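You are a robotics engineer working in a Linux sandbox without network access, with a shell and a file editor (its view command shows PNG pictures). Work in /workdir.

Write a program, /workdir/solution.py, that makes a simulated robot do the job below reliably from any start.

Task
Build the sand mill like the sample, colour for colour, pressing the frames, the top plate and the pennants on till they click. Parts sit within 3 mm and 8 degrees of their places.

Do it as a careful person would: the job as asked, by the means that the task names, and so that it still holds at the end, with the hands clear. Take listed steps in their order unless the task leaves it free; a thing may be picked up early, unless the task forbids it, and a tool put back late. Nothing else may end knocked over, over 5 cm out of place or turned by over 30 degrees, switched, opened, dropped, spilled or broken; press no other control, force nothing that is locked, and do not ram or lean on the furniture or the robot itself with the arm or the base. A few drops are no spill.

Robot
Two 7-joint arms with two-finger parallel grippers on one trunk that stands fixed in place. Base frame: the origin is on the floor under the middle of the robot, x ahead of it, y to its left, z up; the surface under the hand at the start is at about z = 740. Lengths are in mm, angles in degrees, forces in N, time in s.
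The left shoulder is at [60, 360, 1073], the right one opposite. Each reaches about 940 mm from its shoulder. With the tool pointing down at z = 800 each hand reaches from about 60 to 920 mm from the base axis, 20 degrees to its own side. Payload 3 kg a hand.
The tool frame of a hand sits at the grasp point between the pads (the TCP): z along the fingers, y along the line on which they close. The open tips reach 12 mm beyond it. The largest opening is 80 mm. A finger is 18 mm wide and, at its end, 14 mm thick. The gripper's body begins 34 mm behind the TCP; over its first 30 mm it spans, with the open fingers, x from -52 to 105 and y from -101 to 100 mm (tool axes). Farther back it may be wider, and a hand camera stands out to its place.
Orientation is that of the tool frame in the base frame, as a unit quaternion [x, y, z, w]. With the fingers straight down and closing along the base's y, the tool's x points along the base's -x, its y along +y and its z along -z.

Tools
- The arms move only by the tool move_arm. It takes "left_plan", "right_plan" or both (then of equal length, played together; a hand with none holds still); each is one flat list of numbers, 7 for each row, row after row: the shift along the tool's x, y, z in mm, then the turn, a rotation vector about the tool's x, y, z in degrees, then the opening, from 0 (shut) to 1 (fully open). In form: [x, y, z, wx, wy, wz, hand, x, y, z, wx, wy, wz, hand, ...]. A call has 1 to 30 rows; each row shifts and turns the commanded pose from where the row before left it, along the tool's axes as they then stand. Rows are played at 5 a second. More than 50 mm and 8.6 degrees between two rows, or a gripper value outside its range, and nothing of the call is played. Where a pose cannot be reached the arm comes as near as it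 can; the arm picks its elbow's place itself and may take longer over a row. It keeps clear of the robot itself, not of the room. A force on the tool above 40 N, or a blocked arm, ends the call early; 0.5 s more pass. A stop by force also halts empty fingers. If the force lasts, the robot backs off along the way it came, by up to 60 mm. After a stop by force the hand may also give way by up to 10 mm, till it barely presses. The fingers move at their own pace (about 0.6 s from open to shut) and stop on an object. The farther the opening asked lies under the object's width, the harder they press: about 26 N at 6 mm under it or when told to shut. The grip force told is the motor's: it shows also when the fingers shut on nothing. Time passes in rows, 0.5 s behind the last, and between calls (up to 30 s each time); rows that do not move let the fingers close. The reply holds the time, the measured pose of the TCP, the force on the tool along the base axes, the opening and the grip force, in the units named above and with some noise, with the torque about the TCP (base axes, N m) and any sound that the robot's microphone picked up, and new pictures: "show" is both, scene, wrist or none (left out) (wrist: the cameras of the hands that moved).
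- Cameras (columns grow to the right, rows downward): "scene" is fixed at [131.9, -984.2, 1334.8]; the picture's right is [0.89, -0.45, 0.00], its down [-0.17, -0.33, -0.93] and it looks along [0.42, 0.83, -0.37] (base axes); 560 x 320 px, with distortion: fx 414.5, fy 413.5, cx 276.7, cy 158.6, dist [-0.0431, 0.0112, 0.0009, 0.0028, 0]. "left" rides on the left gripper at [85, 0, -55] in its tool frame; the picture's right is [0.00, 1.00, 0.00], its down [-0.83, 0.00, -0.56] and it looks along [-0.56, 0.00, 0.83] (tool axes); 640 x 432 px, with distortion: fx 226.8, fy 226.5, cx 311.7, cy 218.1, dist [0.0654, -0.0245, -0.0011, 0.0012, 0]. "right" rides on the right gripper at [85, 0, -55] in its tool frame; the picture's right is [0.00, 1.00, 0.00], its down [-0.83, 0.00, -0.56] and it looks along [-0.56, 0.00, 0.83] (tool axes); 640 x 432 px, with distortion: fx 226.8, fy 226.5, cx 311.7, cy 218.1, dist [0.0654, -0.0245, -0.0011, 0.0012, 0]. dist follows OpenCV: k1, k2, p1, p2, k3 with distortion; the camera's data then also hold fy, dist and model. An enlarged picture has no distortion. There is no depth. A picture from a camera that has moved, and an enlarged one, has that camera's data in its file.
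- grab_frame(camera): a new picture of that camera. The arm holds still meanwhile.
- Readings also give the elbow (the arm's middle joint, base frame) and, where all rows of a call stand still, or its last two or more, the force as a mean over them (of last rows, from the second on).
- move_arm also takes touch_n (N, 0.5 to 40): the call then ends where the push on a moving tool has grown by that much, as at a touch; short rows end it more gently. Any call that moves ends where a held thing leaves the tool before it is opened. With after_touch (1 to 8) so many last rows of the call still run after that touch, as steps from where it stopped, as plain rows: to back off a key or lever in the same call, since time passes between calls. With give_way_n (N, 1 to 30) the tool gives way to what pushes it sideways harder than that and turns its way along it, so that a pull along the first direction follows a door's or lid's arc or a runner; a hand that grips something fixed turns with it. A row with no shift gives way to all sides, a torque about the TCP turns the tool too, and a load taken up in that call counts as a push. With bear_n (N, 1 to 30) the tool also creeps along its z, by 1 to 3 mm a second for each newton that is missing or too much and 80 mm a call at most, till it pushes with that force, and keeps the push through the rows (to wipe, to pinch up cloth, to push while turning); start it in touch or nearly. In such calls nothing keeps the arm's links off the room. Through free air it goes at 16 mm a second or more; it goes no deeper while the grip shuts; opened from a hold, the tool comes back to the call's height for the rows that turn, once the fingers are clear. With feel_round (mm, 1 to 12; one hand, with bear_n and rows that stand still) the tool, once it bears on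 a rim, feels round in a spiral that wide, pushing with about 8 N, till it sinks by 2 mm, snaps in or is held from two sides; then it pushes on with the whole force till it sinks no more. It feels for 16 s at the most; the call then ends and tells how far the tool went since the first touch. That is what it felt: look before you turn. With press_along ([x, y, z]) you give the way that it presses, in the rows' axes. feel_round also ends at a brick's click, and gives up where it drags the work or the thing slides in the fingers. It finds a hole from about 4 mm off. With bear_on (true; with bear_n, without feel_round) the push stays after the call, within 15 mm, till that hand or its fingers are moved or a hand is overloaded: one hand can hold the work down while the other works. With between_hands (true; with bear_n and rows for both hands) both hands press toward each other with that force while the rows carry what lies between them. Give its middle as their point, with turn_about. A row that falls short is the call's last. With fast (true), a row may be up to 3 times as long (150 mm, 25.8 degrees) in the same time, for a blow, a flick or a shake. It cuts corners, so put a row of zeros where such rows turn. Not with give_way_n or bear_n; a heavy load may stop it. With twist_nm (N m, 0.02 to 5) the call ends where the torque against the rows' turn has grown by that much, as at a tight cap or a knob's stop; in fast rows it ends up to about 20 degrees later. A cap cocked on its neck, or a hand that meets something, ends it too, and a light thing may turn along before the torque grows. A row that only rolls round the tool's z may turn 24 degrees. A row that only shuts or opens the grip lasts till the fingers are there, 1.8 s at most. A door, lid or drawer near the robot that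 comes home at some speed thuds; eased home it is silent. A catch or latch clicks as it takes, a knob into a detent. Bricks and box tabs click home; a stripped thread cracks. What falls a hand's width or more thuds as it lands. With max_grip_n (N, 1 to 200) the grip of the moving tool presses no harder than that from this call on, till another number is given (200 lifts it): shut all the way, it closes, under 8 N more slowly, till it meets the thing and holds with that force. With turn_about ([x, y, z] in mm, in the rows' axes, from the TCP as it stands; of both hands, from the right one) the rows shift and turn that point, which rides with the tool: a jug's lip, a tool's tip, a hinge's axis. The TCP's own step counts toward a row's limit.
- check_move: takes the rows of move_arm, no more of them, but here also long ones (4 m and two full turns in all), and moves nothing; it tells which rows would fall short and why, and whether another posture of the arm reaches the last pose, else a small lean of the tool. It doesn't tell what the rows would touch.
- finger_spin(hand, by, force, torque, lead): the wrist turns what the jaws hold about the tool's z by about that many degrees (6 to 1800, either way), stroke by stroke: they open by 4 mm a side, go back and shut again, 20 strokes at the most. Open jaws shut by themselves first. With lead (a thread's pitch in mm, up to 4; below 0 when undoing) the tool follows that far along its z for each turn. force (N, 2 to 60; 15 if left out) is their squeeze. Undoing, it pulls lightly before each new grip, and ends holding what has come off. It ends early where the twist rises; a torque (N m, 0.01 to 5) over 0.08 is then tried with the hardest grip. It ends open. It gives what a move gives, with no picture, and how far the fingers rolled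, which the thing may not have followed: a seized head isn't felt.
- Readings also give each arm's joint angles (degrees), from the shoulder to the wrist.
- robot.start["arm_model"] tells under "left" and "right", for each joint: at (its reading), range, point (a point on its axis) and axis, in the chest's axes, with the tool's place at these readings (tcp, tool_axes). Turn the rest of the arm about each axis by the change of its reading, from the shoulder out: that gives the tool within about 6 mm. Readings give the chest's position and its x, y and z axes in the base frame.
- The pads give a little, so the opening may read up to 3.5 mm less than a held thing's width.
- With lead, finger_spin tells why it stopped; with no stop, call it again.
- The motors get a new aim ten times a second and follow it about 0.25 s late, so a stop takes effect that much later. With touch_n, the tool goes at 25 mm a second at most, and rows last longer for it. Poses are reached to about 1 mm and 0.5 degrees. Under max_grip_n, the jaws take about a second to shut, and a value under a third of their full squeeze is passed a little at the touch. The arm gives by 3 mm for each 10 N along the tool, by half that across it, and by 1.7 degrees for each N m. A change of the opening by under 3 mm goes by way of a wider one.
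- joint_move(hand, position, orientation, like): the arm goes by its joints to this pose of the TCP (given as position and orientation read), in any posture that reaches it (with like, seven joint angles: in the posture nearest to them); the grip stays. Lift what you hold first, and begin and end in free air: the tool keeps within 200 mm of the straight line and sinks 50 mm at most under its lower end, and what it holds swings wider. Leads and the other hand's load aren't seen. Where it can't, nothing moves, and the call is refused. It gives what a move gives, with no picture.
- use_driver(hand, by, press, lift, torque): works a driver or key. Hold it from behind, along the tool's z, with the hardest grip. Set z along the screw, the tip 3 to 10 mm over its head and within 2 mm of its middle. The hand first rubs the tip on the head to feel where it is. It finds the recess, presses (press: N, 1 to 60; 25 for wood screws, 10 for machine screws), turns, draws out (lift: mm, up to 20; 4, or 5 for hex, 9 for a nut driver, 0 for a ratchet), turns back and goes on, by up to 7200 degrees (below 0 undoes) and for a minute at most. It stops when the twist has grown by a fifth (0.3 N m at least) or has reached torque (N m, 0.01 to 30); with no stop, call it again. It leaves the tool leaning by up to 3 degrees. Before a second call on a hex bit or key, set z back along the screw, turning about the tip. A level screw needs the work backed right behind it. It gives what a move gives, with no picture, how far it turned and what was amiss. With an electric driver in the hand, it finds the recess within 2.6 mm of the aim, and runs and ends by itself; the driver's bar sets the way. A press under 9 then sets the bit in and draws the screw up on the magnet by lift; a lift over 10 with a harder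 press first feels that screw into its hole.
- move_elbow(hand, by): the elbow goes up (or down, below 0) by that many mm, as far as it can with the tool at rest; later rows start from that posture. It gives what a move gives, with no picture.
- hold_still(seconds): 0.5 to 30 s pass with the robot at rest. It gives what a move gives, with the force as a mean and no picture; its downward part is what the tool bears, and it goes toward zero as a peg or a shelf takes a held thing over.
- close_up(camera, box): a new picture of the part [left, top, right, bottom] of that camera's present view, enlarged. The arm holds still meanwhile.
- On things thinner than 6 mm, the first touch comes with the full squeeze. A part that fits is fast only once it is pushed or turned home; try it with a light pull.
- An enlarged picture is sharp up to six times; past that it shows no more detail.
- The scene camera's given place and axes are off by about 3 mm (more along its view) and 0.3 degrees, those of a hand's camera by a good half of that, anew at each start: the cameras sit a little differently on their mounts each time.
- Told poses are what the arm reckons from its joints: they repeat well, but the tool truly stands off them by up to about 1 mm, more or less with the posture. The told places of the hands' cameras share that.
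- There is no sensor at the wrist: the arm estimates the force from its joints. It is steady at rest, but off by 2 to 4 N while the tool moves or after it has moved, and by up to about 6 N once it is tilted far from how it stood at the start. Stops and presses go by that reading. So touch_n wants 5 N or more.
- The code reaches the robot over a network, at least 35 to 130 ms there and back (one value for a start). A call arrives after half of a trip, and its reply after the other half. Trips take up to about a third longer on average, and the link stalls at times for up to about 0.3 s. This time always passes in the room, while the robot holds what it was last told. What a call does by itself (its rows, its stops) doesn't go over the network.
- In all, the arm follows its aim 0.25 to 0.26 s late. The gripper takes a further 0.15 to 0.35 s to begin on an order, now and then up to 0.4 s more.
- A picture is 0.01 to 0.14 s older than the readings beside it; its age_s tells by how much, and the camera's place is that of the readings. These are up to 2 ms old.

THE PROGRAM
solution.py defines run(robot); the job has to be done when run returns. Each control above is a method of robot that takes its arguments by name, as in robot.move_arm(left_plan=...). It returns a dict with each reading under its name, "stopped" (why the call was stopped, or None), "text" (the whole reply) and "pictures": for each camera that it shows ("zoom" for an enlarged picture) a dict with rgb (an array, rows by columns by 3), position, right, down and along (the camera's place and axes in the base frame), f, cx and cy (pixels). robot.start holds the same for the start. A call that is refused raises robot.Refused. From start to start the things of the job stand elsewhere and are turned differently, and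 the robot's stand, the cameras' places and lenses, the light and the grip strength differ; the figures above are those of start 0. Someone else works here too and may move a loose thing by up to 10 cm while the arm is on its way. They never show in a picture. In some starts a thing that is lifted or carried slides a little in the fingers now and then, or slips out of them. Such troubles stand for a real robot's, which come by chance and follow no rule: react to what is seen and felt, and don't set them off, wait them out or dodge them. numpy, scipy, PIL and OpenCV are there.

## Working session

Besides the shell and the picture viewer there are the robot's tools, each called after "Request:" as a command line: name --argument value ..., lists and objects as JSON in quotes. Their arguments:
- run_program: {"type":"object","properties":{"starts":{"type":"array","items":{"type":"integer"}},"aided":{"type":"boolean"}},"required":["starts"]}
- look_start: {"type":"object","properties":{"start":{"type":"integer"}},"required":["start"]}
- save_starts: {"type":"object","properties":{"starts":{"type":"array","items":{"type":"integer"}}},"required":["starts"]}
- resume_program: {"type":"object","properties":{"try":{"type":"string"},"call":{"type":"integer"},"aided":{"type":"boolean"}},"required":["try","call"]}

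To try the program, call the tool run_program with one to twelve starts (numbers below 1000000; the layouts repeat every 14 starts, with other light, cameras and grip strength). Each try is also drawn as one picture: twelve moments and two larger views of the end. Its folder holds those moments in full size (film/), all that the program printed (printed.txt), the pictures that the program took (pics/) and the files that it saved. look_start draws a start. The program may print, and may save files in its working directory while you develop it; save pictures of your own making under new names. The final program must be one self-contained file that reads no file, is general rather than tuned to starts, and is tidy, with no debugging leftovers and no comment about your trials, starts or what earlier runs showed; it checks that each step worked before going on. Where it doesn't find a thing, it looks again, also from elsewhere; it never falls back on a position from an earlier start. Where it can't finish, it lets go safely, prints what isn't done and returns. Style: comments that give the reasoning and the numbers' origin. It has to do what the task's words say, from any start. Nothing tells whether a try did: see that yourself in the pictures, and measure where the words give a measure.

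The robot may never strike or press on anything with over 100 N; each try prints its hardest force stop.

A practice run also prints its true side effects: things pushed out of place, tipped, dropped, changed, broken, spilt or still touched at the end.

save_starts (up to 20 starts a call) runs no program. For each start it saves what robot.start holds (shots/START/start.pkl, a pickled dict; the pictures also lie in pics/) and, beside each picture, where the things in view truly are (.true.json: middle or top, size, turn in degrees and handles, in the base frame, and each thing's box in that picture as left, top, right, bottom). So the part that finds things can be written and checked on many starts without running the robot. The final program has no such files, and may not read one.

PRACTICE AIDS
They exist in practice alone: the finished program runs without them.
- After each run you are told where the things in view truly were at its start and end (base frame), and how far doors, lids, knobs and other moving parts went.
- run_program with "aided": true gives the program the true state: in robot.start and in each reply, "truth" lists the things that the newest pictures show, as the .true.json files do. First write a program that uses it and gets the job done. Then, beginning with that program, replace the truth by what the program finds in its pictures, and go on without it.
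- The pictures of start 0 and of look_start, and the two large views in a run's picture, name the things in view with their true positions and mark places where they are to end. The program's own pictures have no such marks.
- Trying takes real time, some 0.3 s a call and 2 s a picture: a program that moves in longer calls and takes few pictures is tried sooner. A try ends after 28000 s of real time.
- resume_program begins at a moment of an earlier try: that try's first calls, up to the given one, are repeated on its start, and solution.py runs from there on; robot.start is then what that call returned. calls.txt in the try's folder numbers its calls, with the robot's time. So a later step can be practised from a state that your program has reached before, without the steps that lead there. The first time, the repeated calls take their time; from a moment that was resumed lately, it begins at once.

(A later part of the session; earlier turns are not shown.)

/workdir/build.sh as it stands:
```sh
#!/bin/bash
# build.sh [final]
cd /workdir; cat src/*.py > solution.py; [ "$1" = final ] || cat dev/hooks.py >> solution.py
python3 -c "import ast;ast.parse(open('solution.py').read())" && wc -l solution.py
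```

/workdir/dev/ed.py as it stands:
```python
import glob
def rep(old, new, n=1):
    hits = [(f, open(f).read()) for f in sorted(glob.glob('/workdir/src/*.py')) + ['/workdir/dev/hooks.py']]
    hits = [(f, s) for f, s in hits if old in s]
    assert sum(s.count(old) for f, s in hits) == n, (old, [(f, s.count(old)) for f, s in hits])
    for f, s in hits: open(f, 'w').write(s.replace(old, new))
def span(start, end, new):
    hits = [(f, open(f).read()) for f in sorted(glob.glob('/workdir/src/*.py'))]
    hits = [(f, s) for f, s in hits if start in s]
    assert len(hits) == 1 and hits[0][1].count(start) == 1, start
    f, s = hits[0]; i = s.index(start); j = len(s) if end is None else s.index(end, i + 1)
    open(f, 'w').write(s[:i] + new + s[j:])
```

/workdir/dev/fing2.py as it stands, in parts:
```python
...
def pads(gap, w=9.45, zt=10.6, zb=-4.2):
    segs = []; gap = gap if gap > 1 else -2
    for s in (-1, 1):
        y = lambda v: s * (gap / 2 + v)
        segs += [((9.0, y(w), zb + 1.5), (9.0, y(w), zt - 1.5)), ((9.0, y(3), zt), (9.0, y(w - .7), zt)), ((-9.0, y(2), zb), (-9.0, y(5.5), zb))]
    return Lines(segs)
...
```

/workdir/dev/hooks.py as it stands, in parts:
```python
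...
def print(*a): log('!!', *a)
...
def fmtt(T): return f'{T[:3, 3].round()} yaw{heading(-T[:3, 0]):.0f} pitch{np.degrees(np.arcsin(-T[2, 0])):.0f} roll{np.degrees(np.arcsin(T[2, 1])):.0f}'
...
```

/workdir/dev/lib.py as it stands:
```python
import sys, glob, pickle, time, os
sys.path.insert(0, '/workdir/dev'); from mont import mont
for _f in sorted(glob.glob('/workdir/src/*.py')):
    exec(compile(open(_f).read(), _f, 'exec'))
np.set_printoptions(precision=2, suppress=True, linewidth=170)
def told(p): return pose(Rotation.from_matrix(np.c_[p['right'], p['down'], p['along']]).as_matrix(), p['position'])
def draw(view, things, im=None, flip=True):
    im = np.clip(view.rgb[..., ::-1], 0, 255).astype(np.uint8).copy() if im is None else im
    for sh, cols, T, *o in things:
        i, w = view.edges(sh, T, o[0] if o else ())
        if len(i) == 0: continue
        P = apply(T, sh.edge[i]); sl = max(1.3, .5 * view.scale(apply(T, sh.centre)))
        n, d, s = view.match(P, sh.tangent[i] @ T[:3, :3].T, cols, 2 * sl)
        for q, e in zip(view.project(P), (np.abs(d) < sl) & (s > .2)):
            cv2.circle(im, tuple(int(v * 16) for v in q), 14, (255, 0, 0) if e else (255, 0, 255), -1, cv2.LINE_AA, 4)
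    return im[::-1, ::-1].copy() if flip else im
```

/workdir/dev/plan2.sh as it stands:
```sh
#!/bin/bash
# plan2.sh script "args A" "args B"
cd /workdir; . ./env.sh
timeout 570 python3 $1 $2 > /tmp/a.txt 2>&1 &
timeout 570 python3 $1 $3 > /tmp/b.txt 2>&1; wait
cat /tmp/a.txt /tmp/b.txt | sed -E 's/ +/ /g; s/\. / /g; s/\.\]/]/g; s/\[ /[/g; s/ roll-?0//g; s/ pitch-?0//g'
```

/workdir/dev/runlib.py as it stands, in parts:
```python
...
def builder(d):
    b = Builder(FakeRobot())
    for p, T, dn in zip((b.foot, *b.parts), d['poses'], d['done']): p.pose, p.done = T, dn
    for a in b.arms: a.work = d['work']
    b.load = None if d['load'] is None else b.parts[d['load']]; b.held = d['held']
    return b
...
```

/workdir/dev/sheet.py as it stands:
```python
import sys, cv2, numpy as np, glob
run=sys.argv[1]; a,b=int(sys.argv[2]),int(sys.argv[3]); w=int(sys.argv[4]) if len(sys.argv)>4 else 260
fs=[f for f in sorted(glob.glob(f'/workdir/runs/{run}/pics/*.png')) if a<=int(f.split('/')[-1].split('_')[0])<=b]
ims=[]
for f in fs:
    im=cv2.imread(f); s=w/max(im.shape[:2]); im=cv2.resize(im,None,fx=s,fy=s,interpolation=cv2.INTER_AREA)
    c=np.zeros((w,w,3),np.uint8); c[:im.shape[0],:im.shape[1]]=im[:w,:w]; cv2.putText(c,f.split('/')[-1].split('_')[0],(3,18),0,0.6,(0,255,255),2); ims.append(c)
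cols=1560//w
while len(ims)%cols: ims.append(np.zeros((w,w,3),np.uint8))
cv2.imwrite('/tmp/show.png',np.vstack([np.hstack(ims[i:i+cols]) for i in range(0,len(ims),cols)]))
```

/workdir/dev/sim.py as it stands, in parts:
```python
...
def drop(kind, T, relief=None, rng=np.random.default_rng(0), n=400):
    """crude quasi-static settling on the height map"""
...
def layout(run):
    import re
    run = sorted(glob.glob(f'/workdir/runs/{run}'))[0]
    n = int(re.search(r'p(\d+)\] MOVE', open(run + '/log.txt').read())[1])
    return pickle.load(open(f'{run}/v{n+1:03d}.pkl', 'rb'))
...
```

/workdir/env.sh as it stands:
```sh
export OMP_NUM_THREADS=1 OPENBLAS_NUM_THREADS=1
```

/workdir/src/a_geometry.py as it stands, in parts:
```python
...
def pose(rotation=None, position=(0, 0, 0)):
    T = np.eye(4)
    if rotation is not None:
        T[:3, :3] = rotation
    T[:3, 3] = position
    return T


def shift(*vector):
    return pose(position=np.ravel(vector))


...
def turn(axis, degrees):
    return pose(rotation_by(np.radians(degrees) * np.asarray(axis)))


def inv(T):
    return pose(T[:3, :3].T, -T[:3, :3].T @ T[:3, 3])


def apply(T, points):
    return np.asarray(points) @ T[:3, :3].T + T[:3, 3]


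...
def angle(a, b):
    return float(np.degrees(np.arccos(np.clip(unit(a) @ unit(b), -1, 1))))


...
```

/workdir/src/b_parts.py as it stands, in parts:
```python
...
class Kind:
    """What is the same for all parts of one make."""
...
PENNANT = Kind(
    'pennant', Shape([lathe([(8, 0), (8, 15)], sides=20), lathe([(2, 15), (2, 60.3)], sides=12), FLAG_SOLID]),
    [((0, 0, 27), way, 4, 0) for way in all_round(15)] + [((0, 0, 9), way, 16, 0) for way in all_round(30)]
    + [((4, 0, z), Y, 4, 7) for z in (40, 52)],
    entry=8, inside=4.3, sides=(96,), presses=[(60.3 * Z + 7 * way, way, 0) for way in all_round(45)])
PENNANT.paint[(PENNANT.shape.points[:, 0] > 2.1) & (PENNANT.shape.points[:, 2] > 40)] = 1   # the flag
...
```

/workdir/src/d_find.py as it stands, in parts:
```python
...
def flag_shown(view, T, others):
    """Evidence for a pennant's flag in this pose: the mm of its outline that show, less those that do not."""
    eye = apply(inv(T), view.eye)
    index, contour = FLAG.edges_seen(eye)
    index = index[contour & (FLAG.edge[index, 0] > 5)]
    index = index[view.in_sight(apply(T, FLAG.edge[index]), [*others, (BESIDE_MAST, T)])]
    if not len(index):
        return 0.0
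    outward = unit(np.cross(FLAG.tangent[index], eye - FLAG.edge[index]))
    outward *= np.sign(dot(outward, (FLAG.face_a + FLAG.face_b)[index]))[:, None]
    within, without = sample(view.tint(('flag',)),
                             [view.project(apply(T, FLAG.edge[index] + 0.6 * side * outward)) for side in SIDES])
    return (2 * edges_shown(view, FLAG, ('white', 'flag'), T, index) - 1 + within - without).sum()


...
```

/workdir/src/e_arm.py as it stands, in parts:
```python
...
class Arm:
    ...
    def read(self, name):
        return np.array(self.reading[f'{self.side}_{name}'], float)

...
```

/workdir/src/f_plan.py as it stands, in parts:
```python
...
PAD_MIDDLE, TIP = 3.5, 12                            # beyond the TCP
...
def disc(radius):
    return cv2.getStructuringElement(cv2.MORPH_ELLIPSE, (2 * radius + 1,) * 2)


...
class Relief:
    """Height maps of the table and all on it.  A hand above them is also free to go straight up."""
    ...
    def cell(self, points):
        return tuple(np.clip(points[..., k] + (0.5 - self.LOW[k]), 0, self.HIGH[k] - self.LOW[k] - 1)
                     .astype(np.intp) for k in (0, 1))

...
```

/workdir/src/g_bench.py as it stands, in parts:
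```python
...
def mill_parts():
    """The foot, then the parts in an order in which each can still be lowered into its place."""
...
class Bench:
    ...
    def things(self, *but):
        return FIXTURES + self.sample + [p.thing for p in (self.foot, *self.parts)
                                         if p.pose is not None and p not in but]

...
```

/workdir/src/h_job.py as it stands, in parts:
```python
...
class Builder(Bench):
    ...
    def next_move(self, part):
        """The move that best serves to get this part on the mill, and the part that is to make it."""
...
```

```bash
cd /workdir && grep -n -E "pennant" runs/044_start208/log.txt | grep -E "MOVE|!!|measure" | cut -c1-200 | tail -22; cat dev/mc2.py; cat dev/runlib.py | head -60
```

```text
139:[600s c485 p98] MOVE red pennant ASIDE left cost 21.4 w4 s0 [100. -16.  31.] yaw-58 pitch-60 roll-0 -> [ 13. -88.  30.] yaw-15 pitch-60 roll0
140:[610s c491 p99]   measure red pennant [ 96.5 -10.4   0.1] y-103.3 t0.0 moved[ 0.2  0.2 -0. ] s0.90 err[ 0.1 -0.   0.2]
143:[629s c504 p102]   measure red pennant [  6.9 -86.3   0. ] y-60.2 t0.0 moved[ 0.  -0.3 -0.8] s0.86 err[-0.2 -0.6  0.2]
144:[636s c507 p102] MOVE red pennant seat right cost 1.4 w4 s0 [  7. -87.  30.] yaw120 pitch10 roll0 -> [ 24.   0. 220.] yaw179 pitch10 roll-0
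145:[644s c510 p103]   measure red pennant [  7.8 -87.1  -0. ] y-60.2 t0.0 moved[ 0.9 -0.7 -0.1] s0.89 err[ 0.7 -1.3  0.1]
153:[699s c550 p107] MOVE red pennant ASIDE right cost 27.2 w4 s0 [ 328. -100.   20.] yaw-173 pitch-1 roll-20 -> [-121.  -86.   53.] yaw-90 pitch-70 roll0
154:[705s c553 p108]   measure red pennant [279.6 -96.8  -4.8] y-128.1 t70.8 moved[-0.4  0.6 -0.4] s0.88 err[-0.4 -0.4  0.1]
158:[730s c569 p111]   measure red pennant [-125.4  -76.8    0. ] y-88.3 t0.0 moved[-4.7  3.  -1.1] s0.97 err[0.3 0.4 0.2]
159:[744s c576 p111] MOVE red pennant seat left cost 2.2 w4 s0 [-125.  -77.   31.] yaw77 pitch-0 roll-0 -> [-65.   1. 220.] yaw164 pitch0 roll0
160:[749s c579 p112]   measure red pennant [-125.7  -78.     0.1] y-88.3 t0.0 moved[-0.3 -1.2  0. ] s0.84 err[-0.1 -0.7  0.2]
exec(open('/workdir/dev/sim.py').read())
import time
np.set_printoptions(precision=0, suppress=True)
seed,N=int(sys.argv[1]),int(sys.argv[2]); rng=np.random.default_rng(seed)
runs = {}
for r in sorted(glob.glob('/workdir/runs/039*') + glob.glob('/workdir/runs/040*') + glob.glob('/workdir/runs/033*')): runs[int(r.split('start')[1]) % 14] = os.path.basename(r)
L = {k: layout(r) for k, r in runs.items()}
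res=[]
for it in range(N):
    w=rng.choice(sorted(L)); d=dict(L[w]); k=rng.integers(13); parts=mill_parts()
    d['poses']=[p.design if i<=k else T for i,(p,T) in enumerate(zip(parts, d['poses']))]; d['done']=[i<=k for i in range(14)]; d['load']=None
    b=builder(d); p=b.parts[k]; b.use=lambda a: setattr(b,'arm',a)
    if p.pose is None: continue
    for a in b.arms: a.reading[a.side+'_position']=(a.work@a.rest)[:3,3]; a.aim=a.tool
    relief=Relief(b.things(p)); relief.fill=cv2.morphologyEx(relief.tops,cv2.MORPH_CLOSE,disc(2))
    for _ in range(200):
        T = shift(apply(turn(Z, rng.uniform(0, 360)), (rng.uniform(50, 100), 0, 0))) @ p.pose
        c = apply(T, p.kind.shape.centre)
        if not (-155<c[1]<165 and -285<c[0]<300): continue
        if relief.fill[relief.cell(apply(T, p.kind.shape.points))].max() > 0.5: continue
        T=drop(p.kind,T,relief,rng,500); break
    else: continue
    p.pose=T; t=time.time()
    c=b.pick_cost(p,relief); m = None
    if c>25:
        try: q, m=b.next_move(p)
        except Trouble: pass
        print(it,'L',w,p,'centre',apply(T,p.kind.shape.centre),'z',(T[:3,2]*10),'x',T[:3,0]*10,'pick %.0f'%c,f'{q} seats {m.seats} c{m.cost:.0f} w{m.width} s{m.slide}' if m else 'NONE','%.0fs'%(time.time()-t),flush=True)
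        d['poses'][k + 1] = T
        res.append((m is not None,k,d))
print(len(res), sum(not r[0] for r in res), N); pickle.dump(res,open(f'/tmp/mcm{seed}.pkl','wb'))
exec(open('/workdir/dev/lib.py').read())
def load(run, n):
    run = run if os.path.isdir(run) else sorted(glob.glob(f'/workdir/runs/{run}*'))[0]
    d = pickle.load(open(f'{run}/v{n:03d}.pkl', 'rb'))
    f = sorted(glob.glob(f'{run}/pics/*_zoom.png'), key=lambda s: int(os.path.basename(s).split('_')[0]))[n - 1]
    pic = dict(d['pic'], rgb=cv2.imread(f)[..., ::-1])
    v = View(pic, d['camera'], d['gains'], list(zip([FINGER, FINGER, PALM], d['hand'])))
    parts = mill_parts()
    for p, T, dn in zip(parts, d['poses'], d['done']): p.pose, p.done = T, dn
    d['parts'] = parts; d['tool'] = d['hand'][2] if d['hand'] else None
    d['loadpart'] = None if d['load'] is None else parts[1 + d['load']]
    smp = [(p.kind.shape, shift(SAMPLE_AT) @ p.design) for p in parts]
    d['things'] = lambda *but: FIXTURES + smp + [p.thing for p in parts if p.pose is not None and p not in but]
    return v, d
def overlay(run, n, nxt=True, plain=False):
    v, d = load(run, n)
    e = d
    if nxt:
        try: e = load(run, n + 1)[1]
        except Exception: pass
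    th = [(p.kind.shape, p.colours, p.pose, e['things'](p)) for p in e['parts'] if p.pose is not None and (d['load'] is None or p is not e['parts'][1 + d['load']])]
    if d['load'] is not None:
        th.append((d['loadpart'].kind.shape, d['loadpart'].colours, d['tool'] @ e['held']))
    im = draw(v, [] if plain else th)
    cv2.putText(im, f'{n}', (5, 20), 0, .7, (0, 255, 255), 2)
    return im
def tile(ims, path, cols=3, w=620):
    h = max(int(i.shape[0] * w / i.shape[1]) for i in ims); h = min(h, w)
    out = np.zeros((h * ((len(ims) + cols - 1) // cols), w * min(cols, len(ims)), 3), np.uint8)
    for k, i in enumerate(ims):
        s = min(w / i.shape[1], h / i.shape[0]); i = cv2.resize(i, None, fx=s, fy=s, interpolation=cv2.INTER_AREA)
        out[k // cols * h:k // cols * h + i.shape[0], k % cols * w:k % cols * w + i.shape[1]] = i
    cv2.imwrite(path, out)
class FakeRobot:
    Refused = Exception
    def __init__(self): self.start = pickle.load(open(sorted(glob.glob('/workdir/shots/*/start.pkl'))[0], 'rb'))
    def check_move(self, **k): return dict(text='')
def builder(d):
    b = Builder(FakeRobot())
    for p, T, dn in zip((b.foot, *b.parts), d['poses'], d['done']): p.pose, p.done = T, dn
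    for a in b.arms: a.work = d['work']
    b.load = None if d['load'] is None else b.parts[d['load']]; b.held = d['held']
    return b
def fmtt(T): return f'{T[:3, 3].round()} yaw{heading(-T[:3, 0]):.0f} pitch{np.degrees(np.arcsin(-T[2, 0])):.0f} roll{np.degrees(np.arcsin(T[2, 1])):.0f}'
def fmt(T): return 'None' if T is None else f'{T[:3, 3]} y{heading(T[:3, 0]):.1f} t{angle(T[:3, 2], Z):.1f}'
```

```bash
cd /workdir && . ./env.sh && sed -i 's/c=np.zeros((w,w,3),np.uint8); c\[:im.shape\[0\],:im.shape\[1\]\]=im\[:w,:w\]/h=int(w*.69); im=im[:h]; c=np.zeros((h,w,3),np.uint8); c[:im.shape[0],:im.shape[1]]=im[:w,:w]/; s/ims.append(np.zeros((w,w,3),np.uint8))/ims.append(0*ims[0])/' dev/sheet.py && python3 dev/sheet.py 043_start208 655 970 195
```

```text
(no output)
```

View /tmp/show.png

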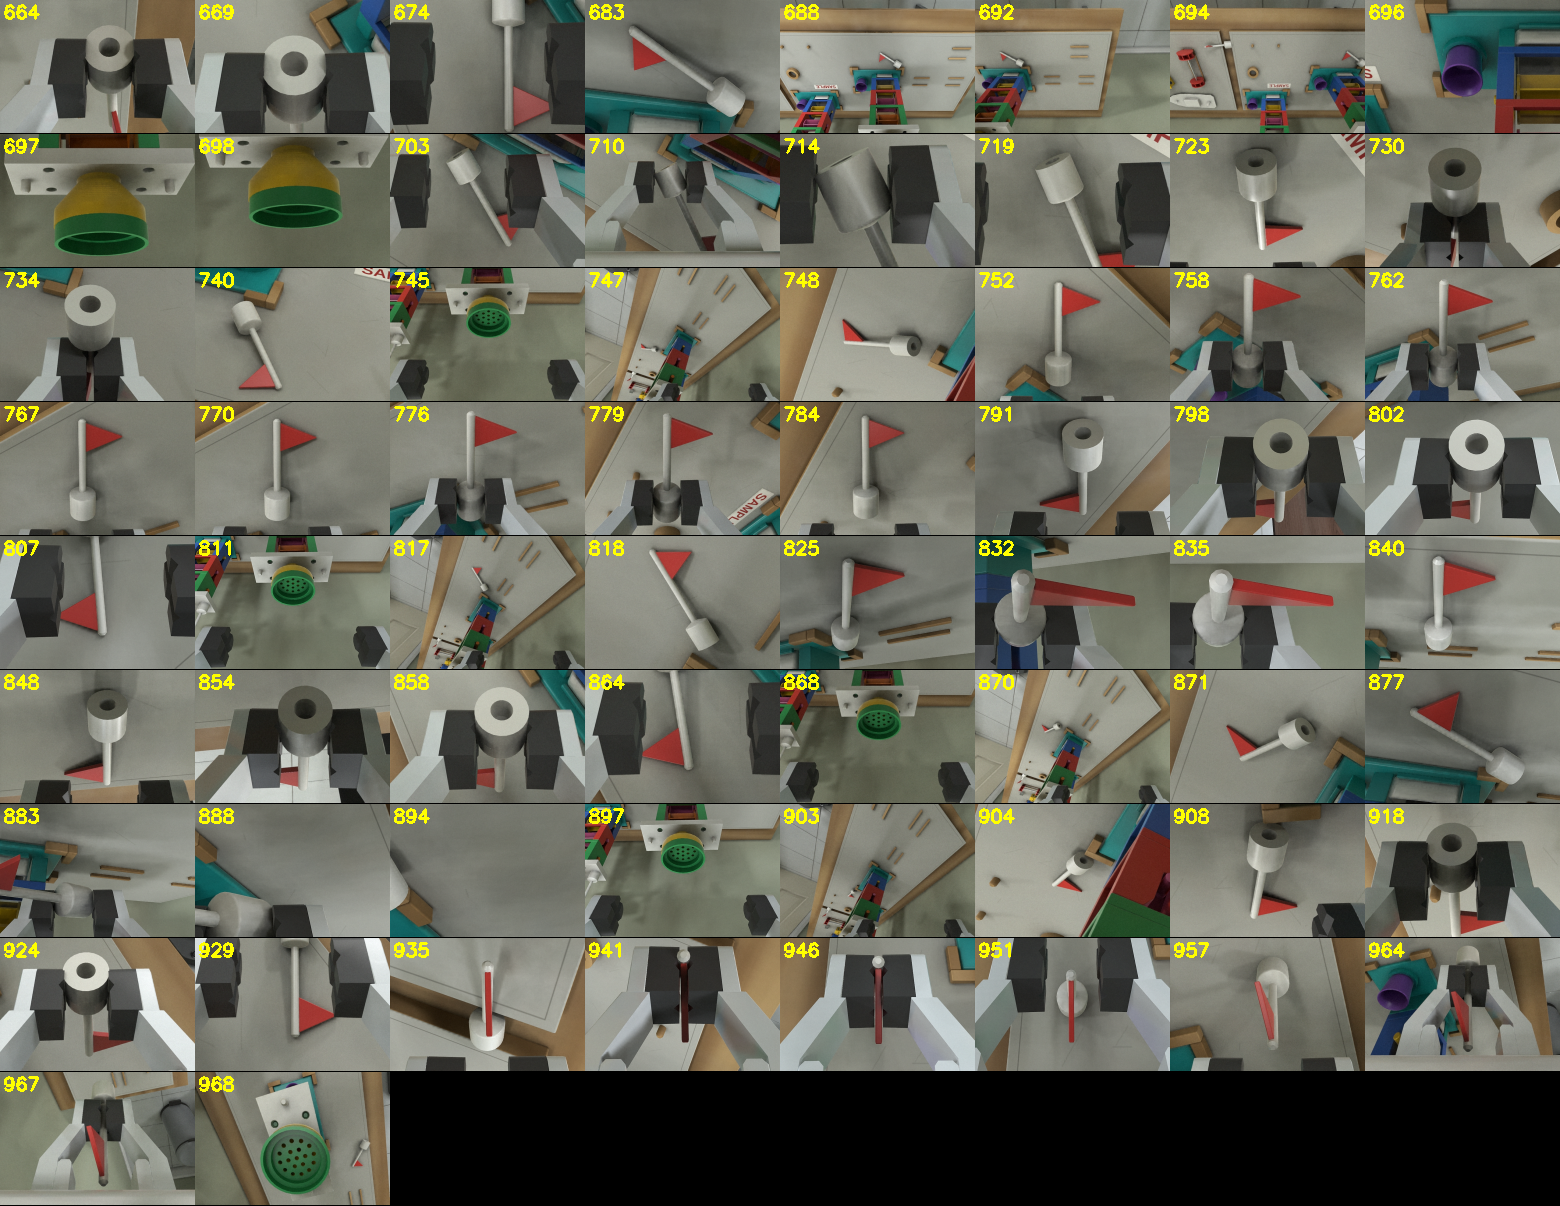

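```bash
cd /workdir && . ./env.sh && sed -n 60,112p src/b_parts.py && cat > dev/pen.py <<'EOF'
"""a pennant lying flat somewhere; how does the planner go on?"""
exec(open('/workdir/dev/sim.py').read())
import time
np.set_printoptions(precision=0, suppress=True)
seed,N=int(sys.argv[1]),int(sys.argv[2]); rng=np.random.default_rng(seed)
which = [int(a) for a in sys.argv[3:]] or [11, 12]
runs = {}
for r in sorted(glob.glob('/workdir/runs/042*') + glob.glob('/workdir/runs/040*') + glob.glob('/workdir/runs/033*')): runs[int(r.split('start')[1]) % 14] = os.path.basename(r)
L = {k: layout(r) for k, r in runs.items()}
def relief_of(b, p):
    relief=Relief(b.things(p)); relief.fill=cv2.morphologyEx(relief.tops,cv2.MORPH_CLOSE,disc(2)); return relief
for it in range(N):
    w=rng.choice(sorted(L)); d=dict(L[w]); k=rng.choice(which); parts=mill_parts()
    d['poses']=[p.design if i<=k else T for i,(p,T) in enumerate(zip(parts, d['poses']))]; d['done']=[i<=k for i in range(14)]; d['load']=None
    b=builder(d); p=b.parts[k]; b.use=lambda a: setattr(b,'arm',a)
    for a in b.arms:
        B = a.work@a.rest; a.reading[a.side+'_position']=B[:3,3]; a.reading[a.side+'_orientation'] = Rotation.from_matrix(B[:3,:3]).as_quat(); a.aim=a.tool
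    relief=relief_of(b, p)
    while True:
        R = turn(X, rng.choice([-96, 96])) if p.kind is PENNANT else pose(Rotation.random(random_state=rng.integers(1e9)).as_matrix())
        T = shift(rng.uniform(-250, 250), rng.uniform(-110, 0), 40) @ turn(Z, rng.uniform(0, 360)) @ R @ shift(-p.kind.shape.centre)
        if relief.maps[2][relief.cell(apply(T, p.kind.shape.points))].max() < 3: break
    p.pose=drop(p.kind,T,relief,rng,500); t=time.time()
    print(it, 'L', w, k, p, flush=True)
    for step in range(7):
        s = f'   at {apply(p.pose,p.kind.shape.centre)} z{p.pose[:3,2]*10} y{p.pose[2,1]*10:.0f}:'
        try: q, m = b.next_move(p)
        except Trouble: print(s, 'NONE'); break
        G = inv(m.held)
        print(s, q if q is not p else '', 'SEAT' if m.seats else 'aside', m.arm.side[0], f'c{m.cost:.0f} w{m.width} s{m.slide:.0f} g{apply(G, PAD_MIDDLE*Z)}', fmtt(m.pick), '->', fmtt(m.put), 'tilt %.0f' % angle((m.put @ m.held)[:3, 2], Z), flush=True)
        if m.seats: break
        q.pose = drop(q.kind, m.put @ m.held, relief_of(b, q), rng, 600); q.shifts += 1
    print('  =>', 'ok' if m.seats else 'FAIL', step + 1, '%.0fs' % (time.time() - t), flush=True)
EOF
dev/plan2.sh dev/pen.py "1 4" "2 4"
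```

```text
HALF_TURN = [turn(Z, 180)]
MAKESHIFT = 10                       # dislike of a hold that only serves to get a part out of a corner
FOOT = Kind('foot', Shape(foot_solids()))
FRAME = Kind(
    'frame', Shape(frame_solids()),
    [((0, y, z), X, 70, y / 14) for y in (0, 14) for z in (10, 24, 34, 43)]
    + [((29, 0, z), Y, 48, 2) for z in (10, 24, 34, 43)]
    + [((29, y, z), X, 12, 3) for y in (-15, 0, 15) for z in (14, 30, 44)],
    entry=6, inside=3.3, sides=(90, 75, 105), likes=HALF_TURN,
    presses=[((0, 0, 58), unit((x, y, 0)), 51) for x, y in PEGS[:2]])      # on two opposite pegs
# Pads that meet only the paddles' tips squeeze a wheel out, so they take the axle or a disc.  The
# axle's ends are best: held by them, the wheel is centred between the walls of its frame.
WHEEL = Kind(
    'wheel', Shape(wheel_solids()),
    [((0, 0, 0), X, 76, 0), ((12.3, 0, 0), Y, 36, 8), ((19.5, 0, 0), Y, 36, 2),
     ((0, 0, 14.5), X, 41, 1), ((32, 0, 0), Y, 7, MAKESHIFT)],
    entry=31, inside=5.3, likes=HALF_TURN, axis=X)
PLATE = Kind(
    'top plate',
    Shape([block((-54, 54), (-24, 24), (0, 10))] + [peg(44 * a, 0, 10, 8) for a in SIDES],
          [(x, y, z, r, side) for z, side in ((0, -1), (10, 1))
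           for x, y, r in [(0, 0, 9.1)] + [(x, y, 3.3) for x, y in PEGS]]),
    [((x, 0, z), Y, 48, x / 15) for x in (0, 10, 25, 44) for z in (9.5, 3)]
    + [((44, 0, 19.5), way, 6, MAKESHIFT) for way in all_round(30)],
    entry=6, inside=3.3, sides=(90,), likes=HALF_TURN, presses=[((0, 0, 10), way, 20) for way in all_round(45)])
PAN = Kind(
    'pan',
    Shape([tray(18, 21, [(2.5, 0), (4, 1.5), (4, 15.4), (3.4, 16), (2.6, 16), (2, 15.4), (2, 3.2)])]),
    [((0, 0, z), way, width, 0) for way, width in ((Y, 50), (X, 44)) for z in (15, 11, 5)]
    + [((0, 24, 14), Y, 2, MAKESHIFT), ((21, 0, 14), X, 2, MAKESHIFT)],
    entry=20, inside=2.9, sides=(90, 80, 100), likes=HALF_TURN)
# Its rim is pinched with no more than a fingertip's corner: a leaning finger that goes deeper wedges in it.
PAIL = Kind(
    'pail', Shape([lathe([(13.3, 0), (13.8, 1), (14, 10), (16, 28), (14.2, 28), (12.6, 2)])]),
    [((0, 0, 22.5), Y, 32, 0), ((0, 0, 7), Y, 29, 1), ((0, 12.5, 32.7), Y, 5, MAKESHIFT)],
    entry=6, inside=4.3, sides=(86, 100, 110), axis=Z)
HOPPER = Kind(
    'hopper',
    Shape([lathe([(8, 0), (8, 9), (13, 9), (13, 12.4), (27, 30), (27, 40), (24.8, 40), (24.8, 31),
                  (6, 12), (6, 0.5)])]),
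    [((0, 0, 34), Y, 54, 0), ((0, 0, 30), Y, 54, 1), ((0, 0, -1), Y, 16, 4),
     ((0, 25, 41), Y, 4, MAKESHIFT)],
    entry=9, inside=5.3, sides=(58, 70, 80, 90, 100), axis=Z)
SIEVE = Kind(
    'sieve',
    Shape([lathe([(22, 0), (22, 6.8), (27, 6.8), (27, 17), (24.8, 17), (24.8, 9), (20.5, 9),
                  (20.5, 2)])]),
    [((0, 0, z), Y, 54, (16 - z) / 2) for z in (16, 12, 8)] + [((0, 25, 19), Y, 4, MAKESHIFT)],
    entry=7, inside=5.3, sides=(90, 80, 70), axis=Z)
FLAG_SOLID = prism([(43.1, 1.8), (58.9, 1.8), (50.9, 21.7)], -1, 1, axis=1)
PENNANT = Kind(
0 L 6 12 red pennant
 at [20 -79 5] z[-9 5 -1] y-10: aside r c45 w16 s10 g[-0 -6 10] [29 -103 17] yaw144 pitch32 roll-1 -> [13 -103 52] yaw-120 pitch-50 tilt 180
 at [26 -79 6] z[5 8 -1] y10: aside r c37 w16 s0 g[0 5 12] [23 -98 16] yaw57 pitch12 roll6 -> [-131 -90 49] yaw-120 pitch-70 tilt 180
 at [-134 -91 5] z[-8 -6 -1] y10: aside l c71 w16 s0 g[0 3 8] [-122 -72 16] yaw41 pitch-1 roll4 -> [123 -85 16] yaw-0 pitch-4 tilt 96
 at [100 -91 5] z[-10 0 -1] y10: aside r c35 w16 s0 g[0 5 12] [118 -85 17] yaw-179 pitch11 roll-4 -> [-131 -90 49] yaw-120 pitch-70 tilt 180
 at [-118 -92 6] z[-4 -9 -1] y10: aside l c73 w16 s0 g[0 4 13] [-118 -74 16] yaw65 pitch-2 roll-5 -> [118 -85 16] yaw-0 pitch-4 tilt 96
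 at [101 -91 5] z[-10 0 -1] y10: aside r c35 w16 s0 g[0 5 12] [119 -85 16] yaw-180 pitch12 roll-5 -> [-131 -90 49] yaw-120 pitch-70 tilt 180
 at [-128 -103 4] z[-7 -7 -1] y9: aside r c80 w4 s0 g[-1 4 31] [-133 -100 14] yaw47 pitch-4 roll2 -> [136 -37 19] yaw117 pitch-4 roll-15 tilt 96
 => FAIL 7 46s
1 L 1 11 red pennant
 at [189 -46 5] z[5 -9 -1] y10: aside r c75 w16 s0 g[0 4 4] [172 -27 16] yaw120 pitch7 roll6 -> [83 -74 16] yaw120 pitch6 tilt 96
 at [101 -92 6] z[5 -9 -1] y10: aside r c71 w4 s0 g[0 3 26] [94 -92 13] yaw120 pitch-1 -> [93 -92 14] yaw120 pitch-4 tilt 96
 at [101 -93 5] z[5 -9 -1] y10: aside r c71 w16 s0 g[0 3 8] [85 -78 16] yaw121 pitch-2 roll5 -> [79 -87 16] yaw150 pitch-4 tilt 96
 at [102 -93 5] z[9 -5 -1] y10: aside l c47 w16 s-27 g[0 3 8] [66 -111 17] yaw-29 pitch11 roll-3 -> [-124 -95 54] yaw-60 pitch-70 tilt 180
 at [-109 -90 5] z[6 -8 -1] y10: aside l c50 w16 s27 g[0 6 8] [-150 -93 19] yaw135 pitch-51 roll4 -> [-123 -96 55] yaw120 pitch30 tilt 180
 at [-111 -100 6] z[3 -9 -2] y10: aside r c39 w16 s0 g[0 3 8] [-124 -82 16] yaw-73 roll1 -> [-126 -81 53] yaw-150 pitch-68 tilt 168
 at [-126 -98 5] z[-9 -5 -1] y10: aside r c79 w16 s0 g[0 4 4] [-107 -80 16] yaw-166 pitch-7 roll5 -> [126 -85 16] yaw180 pitch-6 tilt 96
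 => FAIL 7 45s
2 L 4 11 red pennant
 at [98 -72 5] z[-1 10 -1] y-10: aside r c47 w16 s10 g[-0 -3 8] [84 -94 15] yaw91 pitch12 roll-1 -> [110 -94 54] yaw-60 pitch-70 tilt 180
 at [107 -102 5] z[10 -3 -1] y-10: aside l c54 w16 s4 g[3 -5 11] [89 -94 16] yaw178 pitch-19 roll-1 -> [104 -99 51] yaw60 pitch60 tilt 180
 at [109 -83 8] z[-4 9 -1] y9: aside r c41 w16 s0 g[2 4 13] [120 -97 16] yaw114 pitch2 roll-8 -> [100 -96 49] yaw-46 pitch-69 roll-6 tilt 168
 at [89 -98 5] z[3 -9 -0] y10: aside r c27 w4 s0 g[-1 5 28] [83 -101 14] yaw111 pitch63 roll-2 -> [108 -83 31] yaw15 pitch-30 tilt 0
 at [101 -92 30] z[0 0 10] y0: SEAT r c1 w4 s0 g[0 0 27] [101 -86 30] yaw90 pitch10 -> [24 0 220] yaw-180 pitch10 tilt 0
 => ok 5 29s
3 L 9 11 red pennant
 at [124 -37 5] z[-5 8 -1] y10: aside r c37 w16 s0 g[0 5 11] [140 -50 17] yaw125 pitch21 roll-4 -> [-131 -90 51] yaw-120 pitch-60 tilt 180
 at [-132 -92 5] z[-6 -8 -1] y10: aside r c71 w16 s0 g[0 3 8] [-124 -71 16] yaw54 pitch-1 roll3 -> [94 -70 16] yaw90 pitch-4 tilt 96
 at [102 -91 5] z[-0 -10 -1] y10: aside r c39 w16 s0 g[0 4 13] [95 -75 16] yaw-90 pitch1 roll-4 -> [-128 -82 49] yaw-150 pitch-68 tilt 168
 at [-143 -89 5] z[-9 -4 -0] y10: aside l c77 w4 s0 g[-1 3 27] [-143 -82 14] yaw23 pitch3 roll-2 -> [-123 -77 18] yaw30 pitch6 roll-15 tilt 96
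 at [-122 -84 5] z[-9 -5 -1] y10: aside l c72 w16 s0 g[0 4 13] [-111 -71 16] yaw30 pitch-2 roll4 -> [-128 -69 16] yaw90 pitch-4 tilt 96
 at [-120 -86 5] z[-0 -10 -1] y10: aside l c72 w16 s0 g[0 4 4] [-126 -62 16] yaw89 pitch8 roll5 -> [-128 -61 16] yaw90 pitch6 tilt 96
 at [-121 -86 5] z[-0 -10 -1] y10: aside l c71 w16 s0 g[0 4 9] [-127 -66 16] yaw90 pitch8 roll4 -> [-117 -65 16] yaw60 pitch6 tilt 96
 => FAIL 7 34s
0 L 11 11 red pennant
 at [113 -89 5] z[-4 9 -1] y-10: aside l c38 w16 s0 g[-0 -6 9] [116 -112 17] yaw-78 pitch-42 roll2 -> [-131 -88 54] yaw-30 pitch40 tilt 180
 at [-97 -94 5] z[7 -7 -1] y10: aside l c47 w16 s4 g[0 5 12] [-115 -86 16] yaw-8 pitch15 roll-3 -> [-15 -102 49] yaw-30 pitch-70 tilt 180
 at [-12 -112 1] z[3 -9 -2] y9: aside r c52 w16 s2 g[-3 2 8] [-26 -95 15] yaw97 pitch-4 roll-2 -> [104 -70 32] yaw100 pitch-11 roll30 tilt 96
 at [101 -97 5] z[2 -10 0] y-9: aside l c22 w4 s0 g[-3 -5 28] [107 -96 16] yaw-86 pitch-59 roll-3 -> [90 -98 31] yaw60 pitch30 tilt 0
 at [101 -92 30] z[0 -0 10] y-0: SEAT r c1 w4 s0 g[0 0 27] [94 -92 30] yaw165 -> [23 0 220] yaw165 tilt 0
 => ok 5 44s
1 L 6 11 red pennant
 at [-124 -84 5] z[2 10 -1] y-10: aside r c44 w16 s10 g[-0 -6 10] [-143 -100 17] yaw72 pitch32 -> [-17 -103 52] yaw-120 pitch-50 tilt 180
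 at [-4 -68 9] z[2 10 -1] y8: aside l c36 w16 s0 g[2 4 12] [-2 -88 16] yaw76 pitch12 roll5 -> [-18 -99 49] yaw-30 pitch-70 tilt 180
 at [-22 -122 0] z[-0 -10 -2] y9: aside r c48 w16 s0 g[-2 4 12] [-28 -106 16] yaw88 pitch-6 roll-3 -> [-132 -89 50] yaw71 pitch59 roll-6 tilt 168
 at [-118 -100 8] z[2 -10 -2] y9: aside r c72 w16 s-10 g[2 3 8] [-137 -82 16] yaw-78 pitch-5 roll1 -> [-22 -90 53] yaw-136 pitch-69 roll-6 tilt 168
 at [-37 -101 5] z[-9 -4 -1] y10: aside r c115 w16 s0 g[0 6 8] [-21 -89 17] yaw-154 pitch-53 roll-4 -> [-117 -66 17] yaw-120 pitch-46 tilt 96
 at [-121 -86 6] z[-5 -9 -1] y10: aside l c71 w4 s0 g[0 3 26] [-125 -80 13] yaw60 pitch-1 roll-1 -> [-125 -79 14] yaw60 pitch-4 tilt 96
 at [-121 -86 5] z[-5 -9 -1] y10: aside l c71 w16 s0 g[0 4 9] [-116 -65 16] yaw59 pitch9 roll4 -> [-117 -65 16] yaw60 pitch6 tilt 96
 => FAIL 7 62s
2 L 10 12 red pennant
 at [106 -62 5] z[6 8 -1] y10: aside r c35 w16 s0 g[0 6 9] [99 -84 17] yaw-120 pitch-41 roll4 -> [111 -94 54] yaw-150 pitch40 tilt 180
 at [115 -80 5] z[9 4 -1] y10: aside r c76 w16 s0 g[0 4 5] [96 -94 17] yaw-159 pitch18 roll4 -> [78 -99 17] yaw180 pitch16 tilt 96
 at [102 -92 5] z[10 -0 -1] y10: aside l c68 w16 s0 g[0 4 13] [85 -98 16] yaw-0 pitch1 roll-4 -> [-121 -78 49] yaw150 pitch-68 tilt 168
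 at [-132 -78 7] z[-8 5 -1] y10: aside l c46 w16 s-19 g[0 6 8] [-121 -98 17] yaw-44 pitch-51 roll-1 -> [-21 -102 55] yaw120 pitch30 tilt 180
 at [-28 -108 5] z[4 -9 -2] y10: aside l c71 w16 s0 g[0 3 8] [-43 -92 16] yaw115 pitch1 -> [-128 -64 16] yaw90 pitch-4 tilt 96
 at [-121 -86 5] z[-0 -10 -1] y10: aside r c41 w16 s0 g[0 4 13] [-127 -69 16] yaw-90 pitch1 roll-4 -> [-27 -92 49] yaw-120 pitch-68 tilt 168
 at [-31 -98 9] z[-3 -9 -1] y9: aside r c50 w16 s4 g[0 6 10] [-33 -79 15] yaw-96 pitch-61 roll-2 -> [112 -85 16] yaw180 pitch18 tilt 12
 => FAIL 7 41s
3 L 11 12 red pennant
 at [167 -39 5] z[9 4 -1] y10: aside r c36 w16 s0 g[0 5 11] [152 -53 17] yaw29 pitch21 roll-4 -> [-131 -90 51] yaw-120 pitch-60 tilt 180
 at [-128 -96 8] z[-4 -9 -1] y9: aside r c44 w4 s0 g[1 3 26] [-133 -90 13] yaw-113 pitch2 roll2 -> [-26 -90 36] yaw-143 pitch-68 roll-3 tilt 168
 at [-36 -98 5] z[-9 -5 -1] y10: aside r c81 w16 s2 g[0 4 9] [-22 -83 16] yaw59 pitch9 -> [80 -88 16] yaw150 pitch6 tilt 96
 at [101 -93 5] z[9 -5 -1] y10: aside r c71 w16 s0 g[0 3 8] [80 -87 16] yaw150 pitch-1 roll4 -> [79 -87 16] yaw150 pitch-4 tilt 96
 at [101 -92 5] z[9 -5 -1] y10: aside r c71 w16 s0 g[0 3 8] [80 -87 16] yaw150 pitch-2 roll5 -> [79 -87 16] yaw150 pitch-4 tilt 96
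 at [103 -91 5] z[9 -5 -1] y10: aside r c71 w16 s0 g[0 3 8] [81 -87 16] yaw151 pitch-1 roll4 -> [79 -87 16] yaw150 pitch-4 tilt 96
 at [102 -92 5] z[9 -5 -1] y10: aside r c71 w16 s0 g[0 3 8] [80 -87 16] yaw150 pitch-2 roll4 -> [79 -87 16] yaw150 pitch-4 tilt 96
 => FAIL 7 37s
```

```bash
cd /workdir && . ./env.sh && python3 - <<'EOF'
exec(open('dev/ed.py').read())
rep('''PENNANT = Kind(
    'pennant\'''', '''# A pennant that lies flat rests on its flag's tip, rolled by 6 degrees, with its mast only 6 mm up.
# To stand it up, the mast is taken by the very corners of the pads.
PENNANT = Kind(
    'pennant\'''')
rep('''    + [((4, 0, z), Y, 4, 7) for z in (40, 52)],''', '''    + [((4, 0, z), Y, 4, 7) for z in (40, 52)]
    + [(apply(turn(Z, a), (0, y, 27)), turn(Z, a)[:3, 0], 4, 2 * y) for a in (6, 174) for y in (1, 2)],''')
EOF
./build.sh; dev/plan2.sh dev/pen.py "1 6" "2 6"
```

```text
2482 solution.py
0 L 6 12 red pennant
 at [20 -79 5] z[-9 5 -1] y-10: aside r c39 w4 s0 g[-1 -7 29] [18 -85 16] yaw149 pitch22 roll2 -> [96 -104 33] yaw-144 pitch-60 tilt 180
 at [100 -85 6] z[9 4 -1] y10: aside l c44 w16 s-19 g[0 5 11] [93 -117 16] yaw23 pitch22 roll3 -> [15 -102 51] yaw-30 pitch-60 tilt 180
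 at [18 -99 5] z[7 -7 -1] y10: aside l c73 w16 s0 g[0 4 14] [2 -93 15] yaw135 pitch9 roll2 -> [-119 -69 15] yaw60 pitch6 tilt 96
 at [-121 -85 5] z[-5 -9 -1] y10: aside l c38 w4 s0 g[-1 5 28] [-127 -81 15] yaw59 pitch18 -> [112 -96 31] yaw-57 pitch-68 roll-1 tilt 12
 at [99 -92 30] z[0 0 10] y0: SEAT l c2 w4 s0 g[-0 0 27] [105 -89 30] yaw15 pitch-10 -> [-66 0 220] yaw165 pitch-10 tilt 0
 => ok 5 23s
1 L 6 12 red pennant
 at [187 -63 5] z[-7 -7 -1] y10: aside r c40 w16 s0 g[0 3 8] [196 -43 16] yaw-130 pitch2 roll-4 -> [4 -90 53] yaw-120 pitch-68 tilt 168
 at [8 -90 5] z[-8 -6 -1] y10: aside l c48 w4 s12 g[-1 5 28] [5 -85 16] yaw70 pitch15 roll-2 -> [112 -96 31] yaw-57 pitch-68 roll-1 tilt 12
 at [104 -93 30] z[0 0 10] y0: SEAT l c2 w4 s0 g[-0 0 27] [110 -90 30] yaw14 pitch-10 -> [-66 0 220] yaw165 pitch-10 tilt 0
 => ok 3 17s
2 L 10 11 red pennant
 at [77 -108 5] z[7 7 -1] y-10: aside l c36 w16 s0 g[-0 -5 12] [60 -116 16] yaw41 pitch13 roll10 -> [-131 -88 49] yaw150 pitch-70 tilt 180
 at [-101 -89 7] z[10 -1 -1] y10: aside l c45 w16 s0 g[0 4 13] [-119 -95 16] yaw-5 pitch2 roll8 -> [-121 -78 49] yaw150 pitch-68 tilt 168
 at [-129 -89 5] z[-9 4 -1] y10: aside r c49 w4 s34 g[-1 6 29] [-139 -115 15] yaw156 pitch23 -> [-132 -90 33] yaw-126 pitch-60 tilt 180
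 at [-131 -94 5] z[-8 -6 -1] y10: aside l c39 w4 s0 g[-1 5 28] [-134 -89 16] yaw33 pitch14 roll5 -> [112 -96 31] yaw-57 pitch-68 roll-1 tilt 12
 at [100 -98 30] z[0 -0 10] y-0: SEAT r c2 w4 s0 g[0 0 27] [106 -95 31] yaw29 -> [23 0 220] yaw-180 tilt 0
 => ok 5 31s
3 L 8 12 red pennant
 at [233 -118 1] z[8 5 2] y10: NONE
 => ok 1 19s
4 L 5 12 red pennant
 at [77 -73 5] z[-10 -1 -1] y-10: aside r c38 w4 s0 g[-1 -7 29] [78 -79 16] yaw-177 pitch23 roll2 -> [-126 -98 33] yaw-144 pitch-60 tilt 180
 at [-112 -79 5] z[10 2 -1] y10: aside l c33 w16 s0 g[0 6 10] [-131 -90 17] yaw14 pitch31 roll-2 -> [-21 -103 52] yaw-60 pitch-50 tilt 180
 at [-11 -104 6] z[5 -8 -2] y10: aside l c75 w16 s0 g[0 4 13] [-26 -94 16] yaw123 pitch1 roll-5 -> [-128 -69 16] yaw90 pitch-4 tilt 96
 at [-121 -86 5] z[-0 -10 -1] y10: aside r c40 w16 s0 g[0 4 13] [-127 -69 16] yaw-90 pitch1 roll-4 -> [-26 -88 49] yaw-150 pitch-68 tilt 168
 at [-23 -104 7] z[-7 -7 -1] y10: aside l c45 w4 s0 g[-1 5 28] [-29 -98 15] yaw49 pitch18 -> [109 -101 31] yaw-87 pitch-68 roll-1 tilt 12
 at [100 -94 30] z[0 -0 10] y-0: SEAT r c2 w4 s0 g[-0 -0 27] [108 -94 30] yaw14 pitch-10 -> [-66 -0 220] yaw-165 pitch-10 tilt 0
 => ok 6 31s
5 L 0 12 red pennant
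 at [-35 -85 5] z[-1 10 -1] y10: aside l c39 w4 s0 g[-1 7 29] [-29 -86 17] yaw96 pitch24 roll-2 -> [-14 -104 33] yaw-36 pitch-60 tilt 180
 at [-8 -105 6] z[7 -7 -2] y10: aside r c76 w16 s0 g[0 4 13] [-27 -100 16] yaw-52 roll7 -> [-27 -92 49] yaw-120 pitch-68 tilt 168
 at [-23 -93 6] z[-5 -8 -1] y10: aside r c77 w16 s0 g[0 5 6] [-18 -71 17] yaw60 pitch28 roll-4 -> [-26 -70 17] yaw90 pitch26 tilt 96
 at [-20 -92 5] z[-0 -10 -1] y10: aside r c75 w4 s0 g[-1 5 27] [-27 -90 15] yaw89 pitch9 roll-2 -> [135 -34 16] yaw120 pitch6 roll-6 tilt 96
 at [142 -33 5] z[5 -9 -1] y10: aside r c41 w4 s0 g[-0 4 26] [134 -33 14] yaw-61 pitch2 roll2 -> [1 -94 36] yaw-123 pitch-68 roll1 tilt 168
 at [10 -108 6] z[-3 -9 -2] y10: aside r c77 w16 s0 g[0 4 13] [9 -90 16] yaw68 roll6 -> [94 -75 16] yaw90 pitch-4 tilt 96
 at [101 -92 5] z[-0 -10 -1] y10: aside r c39 w16 s0 g[0 3 8] [95 -71 16] yaw-90 pitch1 roll-4 -> [4 -90 53] yaw-120 pitch-68 tilt 168
 => FAIL 7 43s
0 L 11 11 red pennant
 at [113 -89 5] z[-4 9 -1] y-10: aside r c79 w4 s0 g[-1 -5 27] [108 -93 15] yaw111 pitch-7 roll3 -> [99 -100 16] yaw150 pitch-6 roll-6 tilt 96
 at [102 -94 5] z[-9 5 -1] y-10: aside r c41 w4 s0 g[-0 -4 26] [102 -101 14] yaw152 pitch3 roll3 -> [-118 -96 36] yaw-117 pitch-68 roll-1 tilt 168
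 at [-112 -108 4] z[-3 -9 -2] y-10: aside r c75 w4 s0 g[-1 -5 26] [-105 -107 15] yaw70 pitch-1 roll-3 -> [157 -23 16] yaw91 pitch-4 roll6 tilt 96
 at [148 -25 5] z[0 -10 -1] y-10: aside l c52 w4 s0 g[-1 -5 28] [155 -25 15] yaw91 pitch12 roll-2 -> [-123 -98 31] yaw-63 pitch-68 roll1 tilt 12
 at [-123 -86 30] z[-0 0 10] y-0: SEAT r c1 w4 s0 g[0 0 27] [-128 -89 31] yaw-165 -> [23 0 220] yaw165 tilt 0
 => ok 5 22s
1 L 6 11 red pennant
 at [-124 -84 5] z[2 10 -1] y-10: aside r c39 w4 s0 g[-1 -7 29] [-130 -84 17] yaw77 pitch23 roll3 -> [96 -104 33] yaw-144 pitch-60 tilt 180
 at [115 -70 12] z[2 10 -1] y3: aside r c41 w16 s0 g[5 3 11] [114 -91 16] yaw-108 pitch-21 roll2 -> [103 -98 52] yaw-142 pitch49 roll-6 tilt 168
 at [105 -83 12] z[2 10 -1] y-3: aside l c40 w16 s0 g[5 -3 10] [98 -103 17] yaw-95 pitch-32 roll-3 -> [-125 -88 52] yaw-30 pitch50 tilt 180
 at [-104 -80 5] z[10 -1 -1] y10: aside l c38 w4 s0 g[-1 7 29] [-107 -86 17] yaw-4 pitch25 roll-4 -> [-14 -104 33] yaw-36 pitch-60 tilt 180
 at [-9 -105 5] z[8 -6 -1] y10: aside l c36 w4 s-27 g[-1 8 28] [-26 -132 19] yaw-47 pitch-63 roll-6 -> [-130 -94 31] yaw6 pitch30 tilt 0
 at [-121 -86 30] z[0 -0 10] y-0: SEAT r c1 w4 s0 g[0 0 27] [-121 -93 30] yaw-90 -> [23 0 220] yaw-180 tilt 0
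 => ok 6 47s
2 L 8 12 red pennant
 at [-115 -84 5] z[-7 -7 -1] y10: aside l c40 w4 s0 g[-1 5 28] [-119 -79 15] yaw45 pitch18 roll-1 -> [112 -96 31] yaw-57 pitch-68 roll-1 tilt 12
 at [100 -98 30] z[-0 -0 10] y0: SEAT l c1 w4 s0 g[-0 0 27] [107 -94 30] yaw15 pitch-10 -> [-66 0 220] yaw165 pitch-10 tilt 0
 => ok 2 5s
3 L 9 12 red pennant
 at [132 -36 5] z[5 8 -1] y10: aside l c46 w16 s-19 g[0 6 9] [142 -68 18] yaw62 pitch41 roll-4 -> [-123 -96 54] yaw-60 pitch-40 tilt 180
 at [-149 -77 5] z[-9 5 -1] y-10: aside l c45 w4 s0 g[-1 -5 31] [-153 -82 15] yaw149 pitch3 roll3 -> [-8 -95 32] yaw-57 pitch-68 roll-1 tilt 168
 at [-9 -108 5] z[8 -6 -1] y-10: aside l c54 w4 s-27 g[-1 -6 31] [-21 -125 14] yaw-38 pitch2 roll3 -> [-7 -96 32] yaw-57 pitch-68 roll-1 tilt 168
 at [-13 -101 7] z[2 -10 -2] y-10: aside l c78 w16 s0 g[-0 -4 5] [-12 -77 17] yaw102 pitch19 roll-3 -> [-97 -80 17] yaw30 pitch16 tilt 96
 at [-121 -85 5] z[-9 -5 -1] y-10: aside l c75 w4 s0 g[-1 -5 26] [-115 -89 16] yaw29 pitch-4 roll-5 -> [-114 -91 16] yaw31 pitch-4 roll6 tilt 96
 at [-122 -86 5] z[-9 -5 -1] y-10: aside l c37 w4 s0 g[-1 -5 28] [-118 -92 15] yaw31 pitch18 -> [93 -101 31] yaw-93 pitch-68 roll1 tilt 12
 at [100 -91 30] z[0 -0 10] y0: SEAT r c1 w4 s0 g[0 0 27] [94 -91 31] yaw165 -> [-65 0 220] yaw165 tilt 0
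 => ok 7 38s
4 L 11 12 red pennant
 at [90 -85 5] z[-9 -4 -1] y-10: aside r c46 w4 s10 g[-1 -7 29] [98 -99 17] yaw-154 pitch22 roll2 -> [6 -104 33] yaw-144 pitch-60 tilt 180
 at [11 -82 12] z[-1 10 -1] y3: aside l c40 w16 s2 g[5 3 8] [18 -106 16] yaw-77 pitch-53 roll-1 -> [-123 -89 55] yaw120 pitch30 tilt 180
 at [-136 -96 5] z[-6 -8 -1] y10: aside l c38 w4 s0 g[-1 5 28] [-141 -91 15] yaw51 pitch16 roll2 -> [112 -96 31] yaw-57 pitch-68 roll-1 tilt 12
 at [104 -96 30] z[-0 0 10] y0: SEAT l c2 w4 s0 g[0 0 27] [109 -92 31] yaw18 -> [-65 0 220] yaw165 tilt 0
 => ok 4 19s
5 L 8 12 red pennant
 at [165 -61 5] z[8 -5 -1] y-10: aside r c40 w4 s0 g[-1 -5 28] [168 -55 15] yaw149 pitch18 roll-2 -> [-129 -95 31] yaw-93 pitch-68 roll1 tilt 12
 at [-121 -90 30] z[-0 0 10] y-0: SEAT l c2 w4 s0 g[-0 0 27] [-129 -90 30] yaw166 pitch-10 -> [-66 0 220] yaw165 pitch-10 tilt 0
 => ok 2 5s
```

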